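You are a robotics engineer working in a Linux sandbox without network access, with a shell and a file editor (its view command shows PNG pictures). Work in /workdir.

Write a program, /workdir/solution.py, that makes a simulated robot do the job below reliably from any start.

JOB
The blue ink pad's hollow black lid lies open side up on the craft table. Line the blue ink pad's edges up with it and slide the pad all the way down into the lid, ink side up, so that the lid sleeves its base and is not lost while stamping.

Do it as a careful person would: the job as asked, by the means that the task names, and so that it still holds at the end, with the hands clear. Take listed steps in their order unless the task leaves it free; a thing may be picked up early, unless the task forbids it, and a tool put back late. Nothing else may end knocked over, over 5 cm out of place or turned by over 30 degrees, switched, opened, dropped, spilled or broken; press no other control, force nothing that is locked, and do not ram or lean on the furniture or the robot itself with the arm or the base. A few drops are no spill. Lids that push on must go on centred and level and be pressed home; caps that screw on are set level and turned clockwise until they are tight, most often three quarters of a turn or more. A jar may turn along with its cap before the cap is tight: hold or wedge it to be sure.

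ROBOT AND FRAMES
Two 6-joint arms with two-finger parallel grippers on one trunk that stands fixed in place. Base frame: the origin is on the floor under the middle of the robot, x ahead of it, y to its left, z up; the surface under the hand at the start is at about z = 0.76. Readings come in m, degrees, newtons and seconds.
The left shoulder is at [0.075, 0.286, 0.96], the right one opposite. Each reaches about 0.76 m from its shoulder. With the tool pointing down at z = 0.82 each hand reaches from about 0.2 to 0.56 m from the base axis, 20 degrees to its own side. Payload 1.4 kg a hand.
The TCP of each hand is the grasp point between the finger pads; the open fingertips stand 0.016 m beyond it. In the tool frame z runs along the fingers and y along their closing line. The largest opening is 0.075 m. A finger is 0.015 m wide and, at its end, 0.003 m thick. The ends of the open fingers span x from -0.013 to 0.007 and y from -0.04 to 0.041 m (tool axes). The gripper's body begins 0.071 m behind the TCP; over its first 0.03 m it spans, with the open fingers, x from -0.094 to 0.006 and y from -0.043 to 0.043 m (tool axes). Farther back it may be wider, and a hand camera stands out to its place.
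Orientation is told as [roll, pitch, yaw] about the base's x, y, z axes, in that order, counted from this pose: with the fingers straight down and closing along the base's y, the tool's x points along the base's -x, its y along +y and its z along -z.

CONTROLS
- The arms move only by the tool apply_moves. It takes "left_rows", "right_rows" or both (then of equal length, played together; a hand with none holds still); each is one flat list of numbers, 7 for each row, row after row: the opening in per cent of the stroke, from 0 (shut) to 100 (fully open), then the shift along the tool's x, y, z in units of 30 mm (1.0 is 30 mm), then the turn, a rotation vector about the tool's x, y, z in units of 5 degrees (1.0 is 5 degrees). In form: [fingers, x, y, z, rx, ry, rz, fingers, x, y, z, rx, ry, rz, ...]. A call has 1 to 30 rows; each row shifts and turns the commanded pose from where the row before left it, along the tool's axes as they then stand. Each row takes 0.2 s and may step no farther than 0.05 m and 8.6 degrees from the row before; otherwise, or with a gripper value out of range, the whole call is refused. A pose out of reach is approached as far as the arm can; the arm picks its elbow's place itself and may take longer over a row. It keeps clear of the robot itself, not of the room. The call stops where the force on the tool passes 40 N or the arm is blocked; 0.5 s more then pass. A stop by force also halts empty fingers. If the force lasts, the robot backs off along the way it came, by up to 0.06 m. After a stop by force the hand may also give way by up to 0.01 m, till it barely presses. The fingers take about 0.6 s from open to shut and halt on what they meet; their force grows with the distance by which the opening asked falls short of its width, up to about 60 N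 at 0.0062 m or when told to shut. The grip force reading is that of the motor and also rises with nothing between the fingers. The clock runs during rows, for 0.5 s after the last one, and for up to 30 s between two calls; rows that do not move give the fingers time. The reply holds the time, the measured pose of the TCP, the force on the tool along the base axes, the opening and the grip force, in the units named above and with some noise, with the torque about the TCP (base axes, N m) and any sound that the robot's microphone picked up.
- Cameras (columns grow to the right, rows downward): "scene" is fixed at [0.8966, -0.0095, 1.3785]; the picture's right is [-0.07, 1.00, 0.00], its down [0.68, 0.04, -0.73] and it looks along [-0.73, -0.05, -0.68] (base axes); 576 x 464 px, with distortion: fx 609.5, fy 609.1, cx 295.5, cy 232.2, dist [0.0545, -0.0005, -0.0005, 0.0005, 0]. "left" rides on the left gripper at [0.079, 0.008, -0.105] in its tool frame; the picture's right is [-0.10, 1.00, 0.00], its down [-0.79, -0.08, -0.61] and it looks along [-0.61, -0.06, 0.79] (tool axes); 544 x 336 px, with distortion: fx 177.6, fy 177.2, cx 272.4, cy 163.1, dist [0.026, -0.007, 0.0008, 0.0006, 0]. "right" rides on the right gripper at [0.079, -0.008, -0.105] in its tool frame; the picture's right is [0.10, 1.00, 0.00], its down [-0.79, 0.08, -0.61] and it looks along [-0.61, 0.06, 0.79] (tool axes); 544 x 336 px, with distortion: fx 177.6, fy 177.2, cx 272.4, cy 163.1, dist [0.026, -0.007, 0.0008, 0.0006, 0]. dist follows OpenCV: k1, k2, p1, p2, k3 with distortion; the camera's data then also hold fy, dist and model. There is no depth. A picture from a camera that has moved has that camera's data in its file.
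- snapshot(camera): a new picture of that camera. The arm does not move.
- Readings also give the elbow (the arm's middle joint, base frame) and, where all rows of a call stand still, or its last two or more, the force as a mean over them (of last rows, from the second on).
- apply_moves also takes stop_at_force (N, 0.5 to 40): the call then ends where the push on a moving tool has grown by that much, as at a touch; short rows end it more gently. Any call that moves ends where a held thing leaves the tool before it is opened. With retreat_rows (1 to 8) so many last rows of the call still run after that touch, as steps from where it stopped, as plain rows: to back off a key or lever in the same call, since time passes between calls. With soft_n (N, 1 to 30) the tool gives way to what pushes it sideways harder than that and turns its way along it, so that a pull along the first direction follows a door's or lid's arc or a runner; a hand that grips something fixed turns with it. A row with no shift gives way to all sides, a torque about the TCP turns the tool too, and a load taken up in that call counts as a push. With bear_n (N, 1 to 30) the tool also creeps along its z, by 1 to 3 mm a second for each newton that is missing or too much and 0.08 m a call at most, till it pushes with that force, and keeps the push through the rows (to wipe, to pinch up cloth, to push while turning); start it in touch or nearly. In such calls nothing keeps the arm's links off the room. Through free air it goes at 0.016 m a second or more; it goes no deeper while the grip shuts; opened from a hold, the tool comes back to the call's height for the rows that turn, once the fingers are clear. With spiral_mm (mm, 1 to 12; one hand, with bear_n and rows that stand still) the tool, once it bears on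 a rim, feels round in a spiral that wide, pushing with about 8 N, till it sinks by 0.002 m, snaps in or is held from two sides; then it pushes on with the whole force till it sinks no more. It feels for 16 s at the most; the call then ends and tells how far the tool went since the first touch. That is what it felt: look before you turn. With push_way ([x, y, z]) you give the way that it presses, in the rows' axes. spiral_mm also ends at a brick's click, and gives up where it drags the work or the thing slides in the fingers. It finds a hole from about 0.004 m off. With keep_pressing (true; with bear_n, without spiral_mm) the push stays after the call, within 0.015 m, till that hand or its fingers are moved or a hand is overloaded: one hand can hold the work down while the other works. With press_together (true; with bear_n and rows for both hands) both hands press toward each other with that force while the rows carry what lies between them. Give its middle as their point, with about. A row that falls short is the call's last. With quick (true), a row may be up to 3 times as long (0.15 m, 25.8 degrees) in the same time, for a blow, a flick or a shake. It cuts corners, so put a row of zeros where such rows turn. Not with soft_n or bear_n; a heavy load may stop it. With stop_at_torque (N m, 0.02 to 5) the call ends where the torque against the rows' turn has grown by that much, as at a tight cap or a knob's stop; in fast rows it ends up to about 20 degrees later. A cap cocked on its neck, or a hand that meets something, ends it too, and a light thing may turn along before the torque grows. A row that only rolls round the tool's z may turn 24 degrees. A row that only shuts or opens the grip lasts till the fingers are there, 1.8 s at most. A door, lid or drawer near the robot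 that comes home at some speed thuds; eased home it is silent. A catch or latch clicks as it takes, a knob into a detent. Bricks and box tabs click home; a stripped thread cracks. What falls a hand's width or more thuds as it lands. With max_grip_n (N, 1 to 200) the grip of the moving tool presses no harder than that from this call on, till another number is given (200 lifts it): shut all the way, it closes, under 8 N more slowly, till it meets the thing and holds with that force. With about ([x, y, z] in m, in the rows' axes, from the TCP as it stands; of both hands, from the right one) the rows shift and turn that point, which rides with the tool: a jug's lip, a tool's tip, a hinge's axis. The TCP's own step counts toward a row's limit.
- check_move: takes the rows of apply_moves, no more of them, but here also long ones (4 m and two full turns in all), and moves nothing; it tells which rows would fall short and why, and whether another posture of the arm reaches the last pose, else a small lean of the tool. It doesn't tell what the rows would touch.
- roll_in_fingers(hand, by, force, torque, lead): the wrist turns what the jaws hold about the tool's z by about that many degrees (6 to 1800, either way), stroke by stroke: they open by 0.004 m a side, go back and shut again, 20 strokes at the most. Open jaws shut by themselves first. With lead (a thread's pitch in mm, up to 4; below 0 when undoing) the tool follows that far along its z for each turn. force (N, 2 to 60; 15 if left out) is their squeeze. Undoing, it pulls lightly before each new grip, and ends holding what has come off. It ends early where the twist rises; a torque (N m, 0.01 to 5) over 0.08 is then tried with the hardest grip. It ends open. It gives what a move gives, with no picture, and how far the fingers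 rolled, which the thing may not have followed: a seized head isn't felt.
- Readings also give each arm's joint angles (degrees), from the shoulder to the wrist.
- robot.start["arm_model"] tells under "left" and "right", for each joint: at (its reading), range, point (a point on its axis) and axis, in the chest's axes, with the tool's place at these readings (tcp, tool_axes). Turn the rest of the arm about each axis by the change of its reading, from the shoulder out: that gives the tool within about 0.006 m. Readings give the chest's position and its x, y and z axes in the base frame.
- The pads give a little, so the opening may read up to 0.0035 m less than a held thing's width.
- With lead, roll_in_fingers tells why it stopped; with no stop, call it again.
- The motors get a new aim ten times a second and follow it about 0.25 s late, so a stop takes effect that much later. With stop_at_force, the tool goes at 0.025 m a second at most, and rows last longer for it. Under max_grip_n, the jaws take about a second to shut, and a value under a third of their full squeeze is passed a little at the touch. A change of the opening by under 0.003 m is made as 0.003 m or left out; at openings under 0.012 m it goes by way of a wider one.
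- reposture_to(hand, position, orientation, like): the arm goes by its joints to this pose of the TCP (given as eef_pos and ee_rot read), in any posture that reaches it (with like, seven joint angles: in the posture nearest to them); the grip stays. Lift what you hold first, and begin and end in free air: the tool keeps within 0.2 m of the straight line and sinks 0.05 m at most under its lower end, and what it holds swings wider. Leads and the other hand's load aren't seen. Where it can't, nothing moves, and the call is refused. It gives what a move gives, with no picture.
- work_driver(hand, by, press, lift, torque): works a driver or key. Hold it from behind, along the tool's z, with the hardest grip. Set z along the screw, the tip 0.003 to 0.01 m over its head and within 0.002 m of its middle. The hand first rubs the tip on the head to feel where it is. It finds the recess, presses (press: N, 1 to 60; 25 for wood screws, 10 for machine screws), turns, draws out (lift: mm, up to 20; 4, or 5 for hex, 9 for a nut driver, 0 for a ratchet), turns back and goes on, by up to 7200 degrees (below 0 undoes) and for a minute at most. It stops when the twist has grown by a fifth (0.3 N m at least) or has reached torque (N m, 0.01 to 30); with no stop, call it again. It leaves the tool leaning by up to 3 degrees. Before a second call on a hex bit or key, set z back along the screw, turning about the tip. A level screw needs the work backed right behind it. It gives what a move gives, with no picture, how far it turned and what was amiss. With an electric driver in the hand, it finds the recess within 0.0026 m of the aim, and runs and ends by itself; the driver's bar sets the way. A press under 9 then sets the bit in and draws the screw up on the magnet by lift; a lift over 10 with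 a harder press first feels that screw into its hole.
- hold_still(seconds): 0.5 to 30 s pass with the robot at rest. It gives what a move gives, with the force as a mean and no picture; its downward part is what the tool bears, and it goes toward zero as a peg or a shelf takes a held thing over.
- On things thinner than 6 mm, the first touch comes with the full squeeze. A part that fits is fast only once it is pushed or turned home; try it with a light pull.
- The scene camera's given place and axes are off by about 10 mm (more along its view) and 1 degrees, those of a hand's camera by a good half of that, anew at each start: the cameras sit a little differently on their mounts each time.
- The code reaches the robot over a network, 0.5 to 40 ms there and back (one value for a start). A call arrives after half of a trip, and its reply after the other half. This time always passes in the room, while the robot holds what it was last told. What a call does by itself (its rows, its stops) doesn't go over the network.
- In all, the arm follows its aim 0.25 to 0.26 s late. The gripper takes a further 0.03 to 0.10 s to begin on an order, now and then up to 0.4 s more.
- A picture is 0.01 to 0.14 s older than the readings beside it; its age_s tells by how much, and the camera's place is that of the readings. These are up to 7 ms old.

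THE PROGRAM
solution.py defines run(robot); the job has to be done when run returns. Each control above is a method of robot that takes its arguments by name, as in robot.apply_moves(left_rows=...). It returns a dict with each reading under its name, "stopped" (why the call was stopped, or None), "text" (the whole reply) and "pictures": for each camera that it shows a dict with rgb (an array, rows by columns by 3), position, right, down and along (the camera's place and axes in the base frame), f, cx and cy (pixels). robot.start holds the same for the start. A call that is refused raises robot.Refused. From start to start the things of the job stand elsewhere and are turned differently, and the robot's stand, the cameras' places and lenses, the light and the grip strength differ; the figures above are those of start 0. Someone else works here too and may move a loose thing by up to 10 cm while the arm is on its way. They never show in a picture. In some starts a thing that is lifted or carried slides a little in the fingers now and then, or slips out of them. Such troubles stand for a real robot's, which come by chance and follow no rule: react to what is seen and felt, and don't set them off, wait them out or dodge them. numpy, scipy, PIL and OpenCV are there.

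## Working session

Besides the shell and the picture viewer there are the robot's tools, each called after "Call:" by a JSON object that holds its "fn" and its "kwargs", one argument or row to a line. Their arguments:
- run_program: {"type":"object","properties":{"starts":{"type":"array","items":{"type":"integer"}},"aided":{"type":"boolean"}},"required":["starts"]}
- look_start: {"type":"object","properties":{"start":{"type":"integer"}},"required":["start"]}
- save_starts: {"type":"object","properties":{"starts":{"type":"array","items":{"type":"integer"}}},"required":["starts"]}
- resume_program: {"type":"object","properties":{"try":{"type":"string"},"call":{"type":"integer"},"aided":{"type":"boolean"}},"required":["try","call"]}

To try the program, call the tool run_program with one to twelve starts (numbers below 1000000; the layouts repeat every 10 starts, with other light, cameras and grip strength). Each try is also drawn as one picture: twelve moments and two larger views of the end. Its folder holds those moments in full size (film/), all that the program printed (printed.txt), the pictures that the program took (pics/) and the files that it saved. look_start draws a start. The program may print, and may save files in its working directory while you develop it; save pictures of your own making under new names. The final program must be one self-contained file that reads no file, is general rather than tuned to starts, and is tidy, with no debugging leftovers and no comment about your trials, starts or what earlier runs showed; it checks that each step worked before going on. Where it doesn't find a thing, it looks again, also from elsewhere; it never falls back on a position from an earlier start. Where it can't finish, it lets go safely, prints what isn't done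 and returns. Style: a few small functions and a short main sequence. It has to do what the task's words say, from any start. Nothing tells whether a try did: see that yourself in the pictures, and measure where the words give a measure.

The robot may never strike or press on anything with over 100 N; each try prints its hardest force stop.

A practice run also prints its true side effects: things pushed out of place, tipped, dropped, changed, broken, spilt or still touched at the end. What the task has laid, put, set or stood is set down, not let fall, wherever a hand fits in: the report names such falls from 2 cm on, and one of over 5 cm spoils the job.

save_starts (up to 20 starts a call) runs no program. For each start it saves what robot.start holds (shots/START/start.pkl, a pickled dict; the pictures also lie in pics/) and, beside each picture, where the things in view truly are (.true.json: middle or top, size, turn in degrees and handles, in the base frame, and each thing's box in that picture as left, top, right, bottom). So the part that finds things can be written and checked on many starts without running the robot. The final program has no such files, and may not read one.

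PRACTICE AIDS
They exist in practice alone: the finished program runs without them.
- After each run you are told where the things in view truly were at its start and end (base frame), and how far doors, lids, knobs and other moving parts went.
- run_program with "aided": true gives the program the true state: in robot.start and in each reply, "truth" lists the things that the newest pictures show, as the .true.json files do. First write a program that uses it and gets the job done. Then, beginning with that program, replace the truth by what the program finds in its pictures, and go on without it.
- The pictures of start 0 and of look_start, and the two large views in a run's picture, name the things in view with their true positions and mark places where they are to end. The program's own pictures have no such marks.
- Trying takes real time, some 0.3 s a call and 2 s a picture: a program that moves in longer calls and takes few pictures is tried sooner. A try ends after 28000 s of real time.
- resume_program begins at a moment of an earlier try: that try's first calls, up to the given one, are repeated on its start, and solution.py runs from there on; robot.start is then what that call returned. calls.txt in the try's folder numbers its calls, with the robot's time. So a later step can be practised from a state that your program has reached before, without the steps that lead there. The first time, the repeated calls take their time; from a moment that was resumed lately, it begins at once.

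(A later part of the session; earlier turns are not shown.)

Call:
{"fn": "run_program", "kwargs": {
  "starts": [20],
  "aided": true
}}

```text
start 20: the program ran to its end; ended at 160 s after 117 calls; force stops 0; side effects: none; picture: runs/012_start20/film.png
truly, at the start (base frame, m): ink pad middle [0.41, -0.113, 0.767], turned -135.0 degrees; ink pad lid middle [0.53, -0.021, 0.765], turned -105.0 degrees; fine paint brush middle [0.492, -0.388, 0.763], turned -41.0 degrees; thin paint brush middle [0.5, -0.408, 0.764], turned -38.0 degrees; medium paint brush middle [0.52, -0.401, 0.765], turned -45.0 degrees; thick paint brush middle [0.494, -0.427, 0.766], turned -30.0 degrees; narrow brush towel middle [0.523, -0.412, 0.76], its own corners [[0.468, -0.304, 0.76], [0.413, -0.362, 0.76], [0.578, -0.52, 0.762], [0.633, -0.463, 0.761]], 100% lying open; practice card middle [0.601, -0.262, 0.76], turned -131.0 degrees; bottom-edge tape strip middle [0.36, -0.53, 0.764], turned -121.0 degrees
truly, at the end (base frame, m): ink pad middle [0.41, -0.113, 0.767], turned -135.0 degrees; ink pad lid middle [0.612, -0.013, 0.765], turned -101.0 degrees; flat greeting card middle [0.686, -0.148, 0.76], turned -138.0 degrees; practice card middle [0.601, -0.262, 0.76], turned -131.0 degrees; soft dusting brush middle [0.814, -0.064, 0.77], turned -43.0 degrees; fine paint brush middle [0.492, -0.388, 0.763], turned -41.0 degrees; medium paint brush middle [0.52, -0.401, 0.765], turned -45.0 degrees; thin paint brush middle [0.5, -0.408, 0.764], turned -38.0 degrees; narrow brush towel middle [0.523, -0.412, 0.76], its own corners [[0.468, -0.304, 0.76], [0.413, -0.362, 0.76], [0.578, -0.52, 0.762], [0.633, -0.463, 0.761]], 100% lying open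; thick paint brush middle [0.494, -0.427, 0.766], turned -30.0 degrees
truly, parts that move: mixing flap turns from 0 (shut) to 180 (open) degrees: 180 at the start, 180 to 180 on the way, 180 at the end
, 0, -10, -3.5, 3.5) cmd [ 1.5 -0.3  0.5  0.2  4.7 -0.2] lag [ 0.7 -0.2  0.4  0.1  1.   0.3] err [-0.4  4.8 -0.9]
   (8, 0, -10, -10, 3.5) cmd [ 1.  -0.4  1.   0.4  0.4  0.9] lag [-0.2 -0.  -0.3  0.  -0.4  0.5] err [-1.2  0.1  1.2]
   (6, 0, -10, -18, 3.5) cmd [-0.1  0.2 -0.8  1.6 -1.9  1.1] lag [ 0.   0.2  0.  -0.3 -0.3 -0. ] err [-1.3  0.2 -1.6]
step 0.006
   (2, 3.5, 4.5, 8, -2) cmd [ 0.2  0.2  1.6 -1.4  0.2  0.3] lag [-0.   0.3  0.3 -0.1 -0.   0.3] err [ 1.3  1.2 -3.6]
   (5, 3.5, 4.5, 7, 1) cmd [ 0.9 -2.6  6.3 -5.3  2.5  0.5] lag [ 0.2 -0.8  1.  -0.8  0.5  0.2] err [-1.3 -0.4  2.2]
   (6, 3.5, 4.5, 5, 3.5) cmd [ 0.7 -1.7  3.2 -3.   1.3  0.4] lag [-0.1 -0.3  0.5 -0.2 -0.5 -0. ] err [ 1.2  1.  -0.1]
   (6, 3.5, 4.5, -1.5, 3.5) cmd [ 0.4 -1.3  2.3 -1.  -0.3  0.4] lag [ 0.1  0.  -0.1 -0.1 -0.3  0.2] err [-1.2  1.5 -0.3]
   (6, 3.5, -3, -1.5, 3.5) cmd [-0.5 -1.4  2.6 -1.3 -0.4 -0.3] lag [-0.3 -0.2  0.4 -0.2 -0.2 -0.6] err [ 2.2 -1.3  0.7]
   (6, 3.5, -8, -1.5, 3.5) cmd [-0.7 -1.1  1.8 -0.6 -0.4 -0.9] lag [-0.1 -0.1 -0.   0.1  0.1 -0.2] err [ 1.  -0.2  0. ]
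   (9, 0, -10, -3.5, 3.5) cmd [ 1.8 -0.1  0.2  0.5  5.1  0.1] lag [ 0.5  0.4 -0.8  0.4  0.9  0.3] err [-2.1  0.8  0.2]
   (8, 0, -10, -10, 3.5) cmd [ 0.8  0.1 -0.2  0.8  0.2  0.7] lag [-0.   0.1 -0.2  0.7 -0.2  0.3] err [0.9 2.2 0.2]
   (6, 0, -10, -18, 3.5) cmd [ 0.1  0.3 -0.6  2.1 -1.5  1.1] lag [-0.   0.3 -0.6  0.4 -0.7  0.3] err [-1.8  1.5  0.1]
step 0.001
   (2, 3.5, 4.5, 8, -2) cmd [ 0.3 -0.2  2.7 -2.4 -0.3 -0.3] lag [ 0.2  0.1 -0.   0.  -0.2  0.2] err [-1.1  1.6  0.1]
   (5, 3.5, 4.5, 7, 1) cmd [ 1.1 -2.9  5.9 -5.1  2.3  0.5] lag [ 0.1 -0.6  0.4 -0.3  0.5  0.5] err [ 0.  -0.8  1.6]
   (6, 3.5, 4.5, 5, 3.5) cmd [ 0.5 -1.3  2.5 -2.3  1.4  0.6] lag [ 0.2  0.   0.1 -0.   0.4  0.1] err [-0.3  1.2  0.2]
   (6, 3.5, 4.5, -1.5, 3.5) cmd [ 0.8 -1.2  2.1 -1.   0.5  0.6] lag [-0.1  0.1 -0.4  0.1 -0.1  0.1] err [-0.5 -0.8  0.3]
   (6, 3.5, -3, -1.5, 3.5) cmd [-0.7 -1.2  2.  -0.9 -0.4 -0.5] lag [-0.3 -0.3  0.7 -0.6 -0.4 -0.4] err [ 2.1 -0.5 -0.8]
   (6, 3.5, -8, -1.5, 3.5) cmd [-0.7 -1.3  2.5 -1.3 -0.4 -0.7] lag [ 0.  -0.1  0.   0.1 -0.1 -0.3] err [0.4 0.3 0.1]
   (9, 0, -10, -3.5, 3.5) cmd [ 1.8 -0.   0.1  0.5  4.9 -0. ] lag [ 0.3  0.8 -1.4  1.3  0.3  0.4] err [-1.6  2.   0.1]
   (8, 0, -10, -10, 3.5) cmd [ 0.6  0.5 -0.9  1.7 -0.4  0.9] lag [-0.   0.5 -0.4  0.2 -0.4  0.2] err [-1.5  1.5 -1.9]
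   (6, 0, -10, -18, 3.5) cmd [ 0.2  0.6 -0.8  1.6 -1.7  0.9] lag [-0.1  0.6 -0.2  0.4 -0.1  0.3] err [ 2.4  2.2 -4.1]
```

```bash
cd /workdir && sed 's/  */ /g' runs/012_start20/printed.txt | head -64
```

```text
step 0.05
 (2, 3.5, 4.5, 8, -2) cmd [-0.1 -0.1 2.8 -2.5 0.3 0.2] lag [ 0. 0.1 0.2 -0.2 0.3 0.3] err [ 0.4 0.5 -1. ]
 (5, 3.5, 4.5, 7, 1) cmd [ 1. -3. 6.3 -5.4 2.6 0.4] lag [ 0.5 -0.9 1.1 -0.8 0.2 0.2] err [-2.5 2.4 1.6]
 (6, 3.5, 4.5, 5, 3.5) cmd [ 0.9 -1.6 3.2 -2.8 1.1 0.4] lag [-0.1 0.2 -0.2 0.3 0.4 0.4] err [ 1.7 0.1 -0.8]
 (6, 3.5, 4.5, -1.5, 3.5) cmd [ 0.5 -1. 2. -0.9 0.7 1. ] lag [-0.1 0.2 -0.4 0.3 -0.5 -0.3] err [-0.3 0.2 0.3]
 (6, 3.5, -3, -1.5, 3.5) cmd [-0.7 -1.1 1.9 -0.4 -0.8 -0.9] lag [-0.4 -0.3 0.6 -0.2 -0.5 -0.4] err [ 2.3 -1.1 -0.1]
 (6, 3.5, -8, -1.5, 3.5) cmd [-0.8 -1.1 2. -0.8 -0.6 -0.8] lag [ 0.1 -0.2 0.4 -0.4 0.2 0.2] err [-0.3 1.1 -0.3]
 (9, 0, -10, -3.5, 3.5) cmd [ 2. -0.4 0.8 -0.3 5.2 0.5] lag [ 0.5 0.1 -0.3 0.3 0.5 0.3] err [-1. 2.5 0. ]
 (8, 0, -10, -10, 3.5) cmd [ 0.7 -0.2 0.3 0.7 -0.1 0.8] lag [-0.2 0.1 -0.2 0.6 -0.3 0.2] err [1.1 1.5 0.2]
 (6, 0, -10, -18, 3.5) cmd [-0. 0.3 -0.8 2.2 -1.7 0.9] lag [ 0.2 0.3 -0.5 -0.1 -0.2 -0.2] err [-2.7 0.1 -0.9]
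step 0.006
 (2, 3.5, 4.5, 8, -2) cmd [ 0.2 -0.5 3.1 -2.6 0.1 0. ] lag [ 0. -0.2 0.6 -0.1 0.1 0.2] err [ 0.9 2. -1.8]
 (5, 3.5, 4.5, 7, 1) cmd [ 1. -3.1 6.7 -5.5 2.5 0.5] lag [ 0.1 -0.4 0.6 -0.6 0.2 0.5] err [-0.9 0.3 0.9]
 (6, 3.5, 4.5, 5, 3.5) cmd [ 0.5 -1.3 2.7 -2.5 1.1 0.6] lag [-0.1 -0.3 0.4 -0.2 -0.2 -0.4] err [ 1.1 -0.2 -0. ]
 (6, 3.5, 4.5, -1.5, 3.5) cmd [ 0.4 -1.3 2.4 -1.2 0. 0.1] lag [-0.1 0.1 -0.2 0.2 -0.1 -0.1] err [-0.1 0.6 0.1]
 (6, 3.5, -3, -1.5, 3.5) cmd [-0.5 -1.3 2.3 -0.8 -0.3 -0.6] lag [-0.1 0.1 -0.4 0.4 -0.2 -0.2] err [ 0.6 -1.1 1.5]
 (6, 3.5, -8, -1.5, 3.5) cmd [-0.6 -0.8 1.1 -0.2 -0.3 -0.6] lag [-0.2 0.1 0.1 0. -0.3 -0.1] err [ 1.1 0.5 -1.1]
 (9, 0, -10, -3.5, 3.5) cmd [1.6 0. 0.3 0.3 4.7 0.2] lag [ 0.4 0.1 -0.2 0.2 1. 0.3] err [-0.2 1.8 -0.8]
 (8, 0, -10, -10, 3.5) cmd [ 0.7 -0.1 0.4 0.6 0.3 0.8] lag [ 0. -0.1 0.4 0.3 -0.2 0.4] err [ 1.9 3.8 -1.1]
 (6, 0, -10, -18, 3.5) cmd [ 0.1 0. 0.1 1.6 -1.5 1.1] lag [ 0. 0.1 -0.3 0. -0.6 -0.1] err [-2. 0.6 0.4]
step 0.001
 (2, 3.5, 4.5, 8, -2) cmd [ 0.3 -0.2 2.8 -2.2 0.2 -0.2] lag [ 0.3 -0.1 0.7 -0.6 0.2 0.1] err [-0.6 0.9 -2.6]
 (5, 3.5, 4.5, 7, 1) cmd [ 1.1 -2.9 6.6 -5.8 2.6 0.3] lag [ 0. -0.7 0.5 -0.4 0.2 0.2] err [-1.6 -0.6 3.4]
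 (6, 3.5, 4.5, 5, 3.5) cmd [ 0.6 -1.5 2.6 -2.4 1.1 0.5] lag [-0. -0. -0.1 0.4 -0.1 0.2] err [1.2 0.6 0.6]
 (6, 3.5, 4.5, -1.5, 3.5) cmd [ 0.5 -1.1 1.9 -0.6 0.1 0.5] lag [ 0.1 0.3 -0.6 0.4 0. -0.1] err [-0.5 0.2 0.2]
 (6, 3.5, -3, -1.5, 3.5) cmd [-0.5 -1.1 1.9 -0.6 -0.2 -0.6] lag [-0.3 -0.6 1.1 -0.7 -0.2 -0.6] err [ 2.6 -0.6 -0.3]
 (6, 3.5, -8, -1.5, 3.5) cmd [-0.7 -1.6 2.9 -1.5 -0.4 -0.9] lag [-0.1 0.1 0.4 -0.7 -0.3 0.1] err [-0.9 -0.2 -1.8]
 (9, 0, -10, -3.5, 3.5) cmd [ 1.8 0.1 0.4 -0.2 4.7 0.3] lag [ 0.5 0.4 -0.8 0.9 0.6 0.6] err [-1. 3.1 -0.2]
 (8, 0, -10, -10, 3.5) cmd [ 0.7 0.3 -0.5 1.5 -0. 1.1] lag [ 0. 0.2 0.3 -0.3 -0.1 0.4] err [ 0.1 2. -3.2]
 (6, 0, -10, -18, 3.5) cmd [ 0.1 0.3 0.1 0.9 -1.4 1.1] lag [ 0. 0.4 0.1 0.3 -0.4 0. ] err [ 1.7 3.5 -3.7]
step 0.05
 (2, 3.5, 4.5, 8, -2) cmd [ 0.4 -0.3 2.5 -2. 0.3 -0.1] lag [ 0.1 -0.2 1. -0.7 0.3 0.1] err [ 0.9 1. -3. ]
 (5, 3.5, 4.5, 7, 1) cmd [ 1. -3.2 7.2 -6. 2.6 0.2] lag [ 0. -0.5 -0.2 0.4 -0. 0.1] err [-1.1 -1.3 5.1]
 (6, 3.5, 4.5, 5, 3.5) cmd [ 0.4 -1.1 1.5 -1.3 0.8 0.3] lag [-0.1 -0.2 0.7 -0.6 -0.3 0.1] err [ 0.5 1.1 -1.4]
 (6, 3.5, 4.5, -1.5, 3.5) cmd [ 0.5 -1.5 3.1 -1.9 0. 0.7] lag [-0. -0. 0.2 -0.4 -0.2 0.2] err [-0.8 0.4 -0.6]
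 (6, 3.5, -3, -1.5, 3.5) cmd [-0.6 -1.3 2.6 -1.3 -0.4 -0.4] lag [-0.3 -0. 0.2 0.2 -0.3 -0.5] err [ 2.6 -0.8 -0.3]
 (6, 3.5, -8, -1.5, 3.5) cmd [-0.7 -0.9 1.6 -0.4 -0.4 -0.9] lag [ 0.1 -0.1 -0.1 0.2 0. 0.1] err [0.2 1.5 0.2]
 (9, 0, -10, -3.5, 3.5) cmd [ 1.9 -0.2 0.3 0.4 5. 0.4] lag [ 0.6 0.3 -0.5 0.3 0.7 0.2] err [-3.1 2.1 0. ]
 (8, 0, -10, -10, 3.5) cmd [ 0.9 0.1 -0.2 0.8 0. 0.8] lag [-0.2 0.2 -0.5 0.5 0. 0.5] err [0.9 0.6 0.1]
 (6, 0, -10, -18, 3.5) cmd [-0. 0.4 -0.8 2. -1.3 1.1] lag [-0. 0.4 -0.1 -0.2 -0.5 -0.1] err [-0.8 0.5 -2.2]
step 0.006
 (2, 3.5, 4.5, 8, -2) cmd [ 0.2 -0.7 3.4 -3. 0.3 -0.5] lag [ 0.2 -0.2 0.2 -0.2 0.3 -0.1] err [-0.9 0.9 0.7]
 (5, 3.5, 4.5, 7, 1) cmd [ 1.2 -3.2 6.2 -5.3 2.6 0.2] lag [ 0.1 -0.5 0.9 -0.5 0.2 0.3] err [ 0.6 0.6 -0.1]
 (6, 3.5, 4.5, 5, 3.5) cmd [ 0.5 -1.3 3. -2.5 1.1 0.4] lag [-0.1 0. 0.2 -0.1 -0.1 0.4] err [ 0.4 1.6 -0.9]
 (6, 3.5, 4.5, -1.5, 3.5) cmd [ 0.5 -1.1 2.2 -1.1 0.2 1. ] lag [ 0.1 0. -0.2 0.2 -0. 0. ] err [-0.4 1.1 0.4]
 (6, 3.5, -3, -1.5, 3.5) cmd [-0.5 -1.3 2.2 -0.7 -0.3 -0.6] lag [-0.2 0.2 -0.3 0.2 -0.3 -0.5] err [ 1.1 -1.6 -0.4]
 (6, 3.5, -8, -1.5, 3.5) cmd [-0.7 -0.7 1.3 -0.5 -0.5 -0.9] lag [-0.2 -0.5 0.9 -0.5 -0.1 -0.1] err [ 2. 1.1 -0. ]
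 (9, 0, -10, -3.5, 3.5) cmd [ 1.7 -0.5 0.9 0.1 5. 0.3] lag [ 0.2 0.3 -0.7 0.4 0.3 0.3] err [-2.3 0.9 0.1]
 (8, 0, -10, -10, 3.5) cmd [ 0.6 0. -0.1 0.6 -0.3 0.8] lag [ 0.1 0.2 -0.5 0.6 -0.2 0.3] err [-0.2 2.1 0.2]
 (6, 0, -10, -18, 3.5) cmd [ 0.2 0.3 -0.7 2. -1.5 1. ] lag [-0.1 0.3 -0.5 0.2 -0.1 -0.1] err [-0.7 -0.9 -0.5]
step 0.001
 (2, 3.5, 4.5, 8, -2) cmd [ 0.4 -0.6 3.5 -3. 0.5 0.4] lag [ 0.3 -0.4 0.8 -0.4 0.5 0.3] err [-0.2 2.2 -0.6]
 (5, 3.5, 4.5, 7, 1) cmd [ 1.2 -3.3 6.8 -5.6 2.8 0.7] lag [ 0.1 -0.6 1.1 -0.8 -0. 0.3] err [-0.4 0.5 -0.3]
 (6, 3.5, 4.5, 5, 3.5) cmd [ 0.5 -1.4 3.2 -2.9 0.9 0.4] lag [-0.1 -0. 0.1 -0. -0.1 0.1] err [0.6 0.8 0.1]
 (6, 3.5, 4.5, -1.5, 3.5) cmd [ 0.5 -1.2 2.1 -0.9 0.1 0.5] lag [ 0. -0.1 0. -0.1 0. 0.2] err [-0.7 0.8 0.4]
 (6, 3.5, -3, -1.5, 3.5) cmd [-0.5 -1.4 2.4 -0.9 -0.2 -0.3] lag [-0.2 -0.1 -0.1 0.5 -0.2 -0.4] err [ 2.4 -1.1 0.7]
 (6, 3.5, -8, -1.5, 3.5) cmd [-0.7 -0.9 1.5 -0.3 -0.4 -0.8] lag [-0.2 0.4 -0.6 0.4 -0.4 -0.6] err [ 0.3 -1.5 0.1]
 (9, 0, -10, -3.5, 3.5) cmd [ 1.6 0.2 -0.4 0.7 4.7 -0.3] lag [ 0.4 0.3 -0.3 0.3 0.6 0.3] err [-1.1 3.1 -1.8]
 (8, 0, -10, -10, 3.5) cmd [ 0.7 0. 0.4 0.6 -0.1 0.9] lag [-0.1 -0.1 0.3 -0.4 -0.2 0.5] err [ 0. 0.6 -1.4]
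 (6, 0, -10, -18, 3.5) cmd [-0. 0.2 -0.1 1.1 -1.5 1. ] lag [-0. 0.2 0.1 0.1 -0.3 -0.1] err [ 0.2 2.2 -1.8]
step 0.05
 (2, 3.5, 4.5, 8, -2) cmd [ 0.2 -0.5 3.3 -2.7 -0.1 -0.4] lag [ 0.1 -0.3 0.4 -0.3 0. -0.1] err [-0.9 -0.2 0.7]
 (5, 3.5, 4.5, 7, 1) cmd [ 1. -3.1 6.2 -5.5 2.5 0.2] lag [ 0.5 -0.4 0.6 -0.5 0.8 0.4] err [-1.3 2. 0.4]
 (6, 3.5, 4.5, 5, 3.5) cmd [ 0.9 -1.3 2.9 -2.5 1.5 0.5] lag [-0.3 -0. 0.2 -0.2 -0.4 0.2] err [ 1.2 -0.4 0.1]
```

```bash
cd /workdir; ls; ls dev; cat dev/build.sh; cat dev/p1_vision.py
```

```text
dev
dev_v1
m0.png
m1.png
pics
runs
shots
solution.py
start0
v.png
z.png
build.sh
debug.py
exp1.py
exp2.py
exp3.py
exp4.py
fr.py
fr2.py
kin.py
lg.py
lib0.py
mont.py
ov.py
p1_vision.py
p2_arm.py
p3_job.py
sumry.py
t1.pkl
t1.py
t2.py
t3.py
t4.py
t5.py
t6.py
t7.py
vis.py
#!/bin/bash
cd /workdir/dev
if [ "$1" = final ]; then cat p1_vision.py p2_arm.py p3_job.py > ../solution.py; else cat p1_vision.py p2_arm.py p3_job.py debug.py $1 > ../solution.py; fi
python3 -c "import ast;ast.parse(open('../solution.py').read())"
"""Seat the blue ink pad in its upturned lid.

The hand camera measures the fingers, the pad and the lid by their outlines.  The pad is
taken by the upper half of its base, dipped into the lid corner first, drawn against the
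lid's walls till the edges line up, laid level and let go.

Poses are 4x4 matrices in the frame of the arm's readings.  The frame of a thing has its
origin in the middle of its underside, x along its length and z up.
"""
from contextlib import suppress

import cv2
import numpy as np
from scipy.ndimage import map_coordinates
from scipy.spatial.transform import Rotation

inv, norm, rad = np.linalg.inv, np.linalg.norm, np.radians

TABLE = 0.76
BASE = np.array([[-0.053, -0.034, 0.0], [0.053, 0.034, 0.0105]])
FELT = np.array([[-0.050, -0.0308, 0.0105], [0.050, 0.0308, 0.0135]])
LID = np.array([[-0.0555, -0.0365, 0.0], [0.0555, 0.0365, 0.0104]])
RIM, WALL = LID[1, 2], 0.0014
STROKE, TIP = 0.075, 0.016
# A finger's outline as the hand camera sees it (tool axes, y from the finger's inner face).
FINGER = np.array([[7.1, 14.0, -28.2], [6.9, 7.5, -12.0], [6.4, 2.8, 16.0],
                   [5.6, 0.3, 16.0], [-5.9, -0.1, 14.4], [-36.2, 1.2, -20.5]]) / 1000
FINGER_ROOT = np.array([[8, 32, -62], [-80, 32, -62], [-80, 0, -62]]) / 1000
PALM = np.array([[-0.094, -0.06, -0.1], [0.008, 0.06, -0.06]])
DOWN = np.diag([-1.0, 1.0, -1.0, 1.0])
HALF_TURN = np.diag([-1.0, -1.0, 1.0, 1.0])


class Trouble(Exception):
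    """A step did not work out; the job goes on from a fresh look."""


# ---------------------------------------------------------------- geometry

def pose(shift=(0, 0, 0), turn=(0, 0, 0)):
    T = np.eye(4)
    T[:3, :3], T[:3, 3] = Rotation.from_rotvec(turn).as_matrix(), shift
    return T


def between(A, B):
    """Shift and turn (six numbers, in A's axes) that lead from pose A to pose B."""
    D = inv(A) @ B
    return np.r_[D[:3, 3], Rotation.from_matrix(D[:3, :3]).as_rotvec()]


def moved(T, d):
    return T @ pose(d[:3], d[3:])


def apply(T, points):
    return np.asarray(points) @ T[:3, :3].T + T[:3, 3]


def corners(box):
    return np.array([[x, y, z] for x in box[:, 0] for y in box[:, 1] for z in box[:, 2]])


def upright(T, lid):
    """The same place and heading, level with the lid."""
    D = inv(lid) @ T
    return lid @ pose(D[:3, 3], [0, 0, np.arctan2(D[1, 0], D[0, 0])])


def facing(T, like):
    """The same pose of the pad or the lid, with that end ahead which points the way `like` does."""
    return T if T[:3, 0] @ like[:3, 0] > 0 else T @ HALF_TURN


def spread(xy, z, tilt, yaw):
    """How far a pose may be off: millimetres across and up, degrees of tilt and yaw."""
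    return np.r_[np.array([xy, xy, z]) / 1000, rad([tilt, tilt, yaw])]


# ---------------------------------------------------------------- seeing

class View:
    """A picture with its camera; `hidden` lists the point clouds that block the view."""

    def __init__(self, picture, mount=np.eye(4)):
        axes = np.array([picture["right"], picture["down"], picture["along"]]).T
        self.pose = pose(picture["position"], Rotation.from_matrix(axes).as_rotvec()) @ mount
        self.eye = self.pose[:3, 3]
        self.picture, self.hidden = picture, []
        light = (255 * (picture["rgb"] / 255.0) ** 1.6).astype(np.float32)
        self.bright = light[..., :2].mean(axis=2)
        self.not_blue = self.bright - light[..., 2]

    def project(self, points):
        p = (points - self.eye) @ self.pose[:3, :3]
        x, y = (np.clip(p[..., k] / np.maximum(p[..., 2], 1e-3), -2, 2) for k in (0, 1))
        k1, k2, p1, p2, k3 = self.picture["dist"]
        r2 = np.minimum(x * x + y * y, 4)
        gain = 1 + r2 * (k1 + r2 * (k2 + r2 * k3))
        u = x * gain + 2 * p1 * x * y + p2 * (r2 + 2 * x * x)
        v = y * gain + 2 * p2 * x * y + p1 * (r2 + 2 * y * y)
        return np.stack([u * self.picture["f"] + self.picture["cx"],
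                         v * self.picture["fy"] + self.picture["cy"]], axis=-1)

    def hide_pad(self, pad):
        self.hidden.append(apply(pad, np.vstack([corners(BASE), corners(FELT)])))

    def clear(self, pixels):
        """Which pixels lie in the picture and beside all that blocks the view."""
        free = ((pixels > 2) & (pixels < np.array(self.bright.shape[::-1]) - 3)).all(axis=-1)
        for cloud in self.hidden:
            hull = cv2.convexHull(self.project(cloud).astype(np.float32))[:, 0].astype(float)
            side = np.roll(hull, -1, axis=0) - hull
            out = np.c_[side[:, 1], -side[:, 0]] / (norm(side, axis=1)[:, None] + 1e-9)
            free &= (pixels @ out.T - (hull * out).sum(axis=1)).max(axis=-1) > 1.0
        return free


def along_line(a, b, gap):
    """Points on the line from a to b, each with the line's direction."""
    n = max(2, int(norm(b - a) / gap))
    return np.c_[a + np.outer((np.arange(n) + 1) / (n + 1), b - a), np.tile((b - a) / norm(b - a), (n, 1))]


def outline(view, T, points):
    """Points round the silhouette of a convex thing, running clockwise in the picture."""
    ring = points[cv2.convexHull(view.project(apply(T, points)).astype(np.float32), returnPoints=False)[:, 0]]
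    return np.vstack([along_line(a, b, 0.0015) for a, b in zip(ring, np.roll(ring, -1, axis=0))])


def lid_edges(view, T):
    return view.bright, outline(view, T, corners(LID))


def pad_edges(view, T):
    return view.not_blue, outline(view, T, corners(FELT)[1::2])


def finger_points(points, width):
    return [(points + [0, width / 2, 0]) * [1, side, 1] for side in (-1, 1)]


def finger_edges(view, T):
    first, second = finger_points(FINGER, STROKE)
    lines = [along_line(a, b, 0.0012) for f in (first, second[::-1]) for a, b in zip(f, f[1:])]
    return view.bright, np.vstack(lines)


def find_steps(image, pixels, out, reach):
    """Place and height of the steepest rise of the image near each pixel, going outward."""
    way = np.arange(-reach - 2, reach + 2.1, 0.25)
    spots = pixels[:, None] + way[:, None] * out[:, None]
    profile = sum(map_coordinates(image, (spots + k * out[:, None, ::-1] * [1, -1]).T[::-1], order=1,
                                  mode="nearest").T for k in (-0.7, 0, 0.7)) / 3
    rise = (profile[:, 8:] - profile[:, :-8] + profile[:, 6:-2] - profile[:, 2:-6]) / 2
    best = rise[:, 4:-4].argmax(axis=1)
    near = np.take_along_axis(rise, best[:, None] + np.arange(9), axis=1)
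    weight = np.maximum(near - 0.6 * near[:, 4:5], 0) + 1e-9
    offset = way[best + 8] + weight @ np.linspace(-1, 1, 9) / weight.sum(axis=1)
    return pixels + offset[:, None] * out, np.where((best > 0) & (best < 8 * reach), near[:, 4], 0)


def match_edges(view, T, edges, reach):
    """Model points, their outward normals, the edge found for each, and how many are in view."""
    image, line = edges(view, T)
    pixels = view.project(apply(T, line[:, :3]))
    ahead = view.project(apply(T, line[:, :3] + 1e-4 * line[:, 3:])) - pixels
    out = ahead[:, ::-1] * [1, -1] / (norm(ahead, axis=1)[:, None] + 1e-12)
    found, rise = find_steps(image, pixels, out, reach)
    shown = view.clear(pixels)
    good = shown & view.clear(found) & (rise > max(4, 0.2 * np.percentile(rise, 90)))
    return line[good, :3], out[good], found[good], shown.sum()


def fit(view, edges, guess, doubt, reach=4):
    """The pose that lays the edges on the picture, how many points agree, and their share."""
    T = guess
    for r in [r for r in (20, 14, 10, 7, 5, 4, 3) if r <= reach] + [2, 2]:
        points, out, found, shown = match_edges(view, T, edges, r)

        def miss(T):
            return ((view.project(apply(T, points)) - found) * out).sum(axis=1)

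        for _ in range(3):
            error = miss(T)
            J = np.stack([(miss(moved(T, 1e-5 * e)) - error) / 1e-5 for e in np.eye(6)], axis=1)
            scale = max(0.4, r / 4)
            weight = 0.4 / (scale ** 2 + error ** 2)
            H = J.T @ (J * weight[:, None]) + np.diag(doubt ** -2.0)
            T = moved(T, -np.linalg.solve(H, J.T @ (weight * error) + between(guess, T) / doubt ** 2))
    agree = int((abs(miss(T)) < 0.7).sum())
    return T, agree, agree / max(1, shown)


def top_view(view, image, height, cell):
    """The picture laid onto a level plane: its values, where they are valid, and their places."""
    x, y = np.meshgrid(np.arange(0.15, 0.85, cell), np.arange(-0.5, 0.5, cell))
    places = np.stack([x, y, np.full_like(x, height)], axis=-1)
    pixels = view.project(places)
    flat = cv2.remap(image, pixels.astype(np.float32), None, cv2.INTER_LINEAR)
    return flat, view.clear(pixels).astype(np.float32), places


def rectangles(view, image, box, cell=0.003):
    """Level poses where the image is low inside the box and high on all its sides, best first."""
    flat, valid, places = top_view(view, image, TABLE + 0.008, cell)
    x, y = np.meshgrid(*[np.arange(-28, 29) * cell] * 2)

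    def mean(region):
        kernel = (region / region.sum()).astype(np.float32)
        seen = cv2.filter2D(valid, -1, kernel)
        return np.where(seen > 0.3, cv2.filter2D(flat * valid, -1, kernel) / np.maximum(seen, 0.3), np.nan)

    yaws, scores = rad(np.arange(0, 180, 7.5)), []
    for yaw in yaws:
        u, v = x * np.cos(yaw) + y * np.sin(yaw), y * np.cos(yaw) - x * np.sin(yaw)
        beyond = np.maximum(abs(u) - box[1, 0], abs(v) - box[1, 1])
        sides = [(s * w - half == beyond) for w, half in zip((u, v), box[1]) for s in (-1, 1)]
        steps = [mean(side & (beyond > 0) & (beyond < 0.012)) - mean(side & (beyond < 0) & (beyond > -0.012))
                 for side in sides]
        scores.append(np.sort(np.nan_to_num(steps), axis=0).transpose(1, 2, 0) @ [0.4, 0.4, 0.1, 0.1])
    best, turn = np.max(scores, axis=0), np.argmax(scores, axis=0)
    peaks = np.argwhere((best == cv2.dilate(best, np.ones((15, 15)))) & (best > 0.5 * best.max()) & (best > 0.1))
    peaks = sorted(map(tuple, peaks), key=lambda p: -best[p])[:4]
    return [pose([*places[p][:2], TABLE], [0, 0, yaws[turn[p]]]) for p in peaks]


def track(view, edges, guess, doubt):
    """The pose of a thing that should lie near `guess`, or None."""
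    fits = []
    for reach in (4, 10, 20):
        fits.append(fit(view, edges, guess, doubt, reach))
        if fits[-1][2] > 0.85:
            break
    T, agree, share = max(fits, key=lambda result: result[2])
    return T if agree > 40 and share > 0.6 else None


def search(view, edges):
    """The pose of the pad or the lid, wherever it is in the view, or None."""
    blue = np.clip(-view.not_blue / (view.bright + 8), 0, 1)
    inked = edges is pad_edges
    guesses = rectangles(view, -blue, FELT) if inked else rectangles(view, np.log(view.bright + 8) + 2 * blue, LID)
    best, most = None, 140
    for guess in guesses:
        T, agree, share = fit(view, edges, guess, spread(20, 10, 2, 10), reach=14)
        face = view.project(apply(T, corners(FELT)[1::2] * [0.5, 0.5, 1]))
        colour = [view.picture["rgb"][int(v), int(u)] + 10.0 for u, v in face[view.clear(face)]]
        if agree > most and share > 0.65 and colour:
            red, green, blue = np.median(colour, axis=0)
            if (blue > 1.4 * red) == inked and red < 1.4 * green:
                best, most = T, agree
    return best
```

```bash
cd /workdir; cat dev/p2_arm.py
```

```text
# ---------------------------------------------------------------- moving

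BEND, SLACK = 42, 1.6  # degrees: the least bend of the elbow, the play of the shoulder
LEAP = np.array([30, 20, 0, 20, 20, 20, 90])
SQUEEZE = 40


class Hand:
    """One arm with its gripper and its camera."""

    def __init__(self, robot, side):
        self.robot, self.side = robot, side
        self.model = {key: np.array(value, float) for key, value in robot.start["arm_model"][side].items()}
        self.chest = np.eye(4)
        self.chest[:3, :3], self.chest[:3, 3] = np.transpose(robot.start["chest axes"]), robot.start["chest position"]
        self.shoulder = apply(self.chest, self.model["point"][0])
        self.home = pose([0.28, np.sign(self.shoulder[1]) * 0.40, 0.98]) @ DOWN
        self.opening, self.mount, self.mount_share = 100, np.eye(4), 0
        self.read(robot.start)

    def read(self, reply):
        turn = Rotation.from_euler("xyz", reply[self.side + "_ee_rot"], degrees=True).as_rotvec()
        self.tcp = pose(reply[self.side + "_eef_pos"], turn) @ DOWN
        self.joints = np.array(reply[self.side + "_joint angles"])
        self.width = reply[self.side + "_gripper_width"]

    def chain(self, joints):
        """The tool's pose at these joint angles, and its motion (in its axes) per degree of each."""
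        T, axes, points = self.chest, [], []
        for axis, point, change in zip(self.model["axis"], self.model["point"], joints - self.model["at"]):
            axes.append(T[:3, :3] @ axis)
            points.append(apply(T, point))
            turn = pose(point, axis * rad(change))
            T = T @ turn @ pose(-point)
        T = T @ pose(self.model["tcp"], Rotation.from_matrix(self.model["tool_axes"].T).as_rotvec())
        return T, rad(np.hstack([np.cross(axes, T[:3, 3] - points) @ T[:3, :3], axes @ T[:3, :3]]).T)

    def shoulder_turn(self, d):
        """How far the shoulder turns, forward and down, for a small shift and turn of the tool."""
        return np.linalg.lstsq(self.chain(self.joints)[1], d, rcond=1e-6)[0][1]

    def reaches(self, target, bend=BEND):
        """Whether the arm gets there with its elbow still bent and no joint at its end."""
        joints = np.array([0.0, 50, 0, 70, 60, 90, 0])
        for _ in range(12):
            T, J = self.chain(joints)
            error = between(T, target)
            if norm(error) < 1e-3:
                low, high = self.model["range"].T
                inside = abs((joints - (low + high) / 2 + 180) % 360 - 180) <= np.maximum((high - low) / 2 - 4, 1e-3)
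                return inside.all() and joints[3] > bend
            change = np.linalg.lstsq(J, error, rcond=1e-6)[0]
            joints = joints + np.clip(change, -LEAP, LEAP)
        return False

    def play(self, rows, **options):
        try:
            reply = self.robot.apply_moves(**{self.side + "_rows": np.ravel(rows).tolist()}, **options)
        except self.robot.Refused as refusal:
            raise Trouble(f"a move was refused: {refusal}")
        self.read(reply)
        if reply["stopped"]:
            raise Trouble(f"the {self.side} arm was stopped: {reply['stopped']}")

    def shift(self, d, step):
        count = int(np.ceil(max(norm(d[:3]) / step, norm(d[3:]) / (4 * step), 1)))
        d = d / count
        rows = [[self.opening, *(d[:3] @ pose(turn=k * d[3:])[:3, :3] / 0.03), *(d[3:] / rad(5))] for k in range(count)]
        for first in range(0, count, 30):
            self.play(rows[first:first + 30])

    def go(self, target, within=0.01, step=0.02):
        """Move straight to the pose, and make up for the joints' lag till the readings are that near.

        The shoulder sticks, so a slight nod of the wrist does its share of a correction.
        """
        self.shift(between(self.tcp, target), step)
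        for _ in range(6):
            error = between(self.tcp, target)
            if norm(error[:3]) < within and norm(error[3:]) < rad(0.9) + 2 * within:
                return
            nod = 0.7 * np.r_[0, 0, 0, self.chain(self.joints)[1][3:, 1]]
            self.shift(error - nod * np.clip(self.shoulder_turn(error) / self.shoulder_turn(nod), -1, 1), step)
        if norm(between(self.tcp, target)[:3]) > within + 0.01:
            raise Trouble(f"the {self.side} hand did not get to its place")

    def take_up_slack(self):
        """Start the shoulder turning back, so that the hand will not sag when it is drawn in."""
        self.shift(-SLACK * self.chain(self.joints)[1][:, 1], 0.006)

    def grip(self, opening):
        self.opening = opening
        self.play([[opening, 0, 0, 0, 0, 0, 0]] * 3, max_grip_n=SQUEEZE)

    def rise(self, height):
        if self.tcp[2, 3] < TABLE + height - 0.01:
            self.go(pose([0, 0, TABLE + height - self.tcp[2, 3]]) @ self.tcp)

    def park(self):
        if norm(between(self.tcp, self.home)[:3]) > 0.03:
            self.rise(0.1)
            self.go(self.home, within=0.03, step=0.03)

    def look(self):
        view = View(self.robot.snapshot(camera=self.side)["pictures"][self.side], self.mount)
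        parts = finger_points(np.vstack([FINGER, FINGER_ROOT]), self.width) + [corners(PALM)]
        view.hidden = [apply(self.tcp, part) for part in parts]
        return view

    def calibrate(self):
        """Find out from the open fingers how the camera sits on the hand, keeping the clearest result."""
        view = View(self.robot.snapshot(camera=self.side)["pictures"][self.side])
        for reach in (20, 14, 7):
            fingers, _, share = fit(view, finger_edges, self.tcp, spread(5, 5, 0.6, 0.6), reach)
            if share > max(0.65, self.mount_share) and norm(between(self.tcp, fingers)[3:]) < rad(3):
                self.mount, self.mount_share = inv(view.pose) @ self.tcp @ inv(fingers) @ view.pose, share
```

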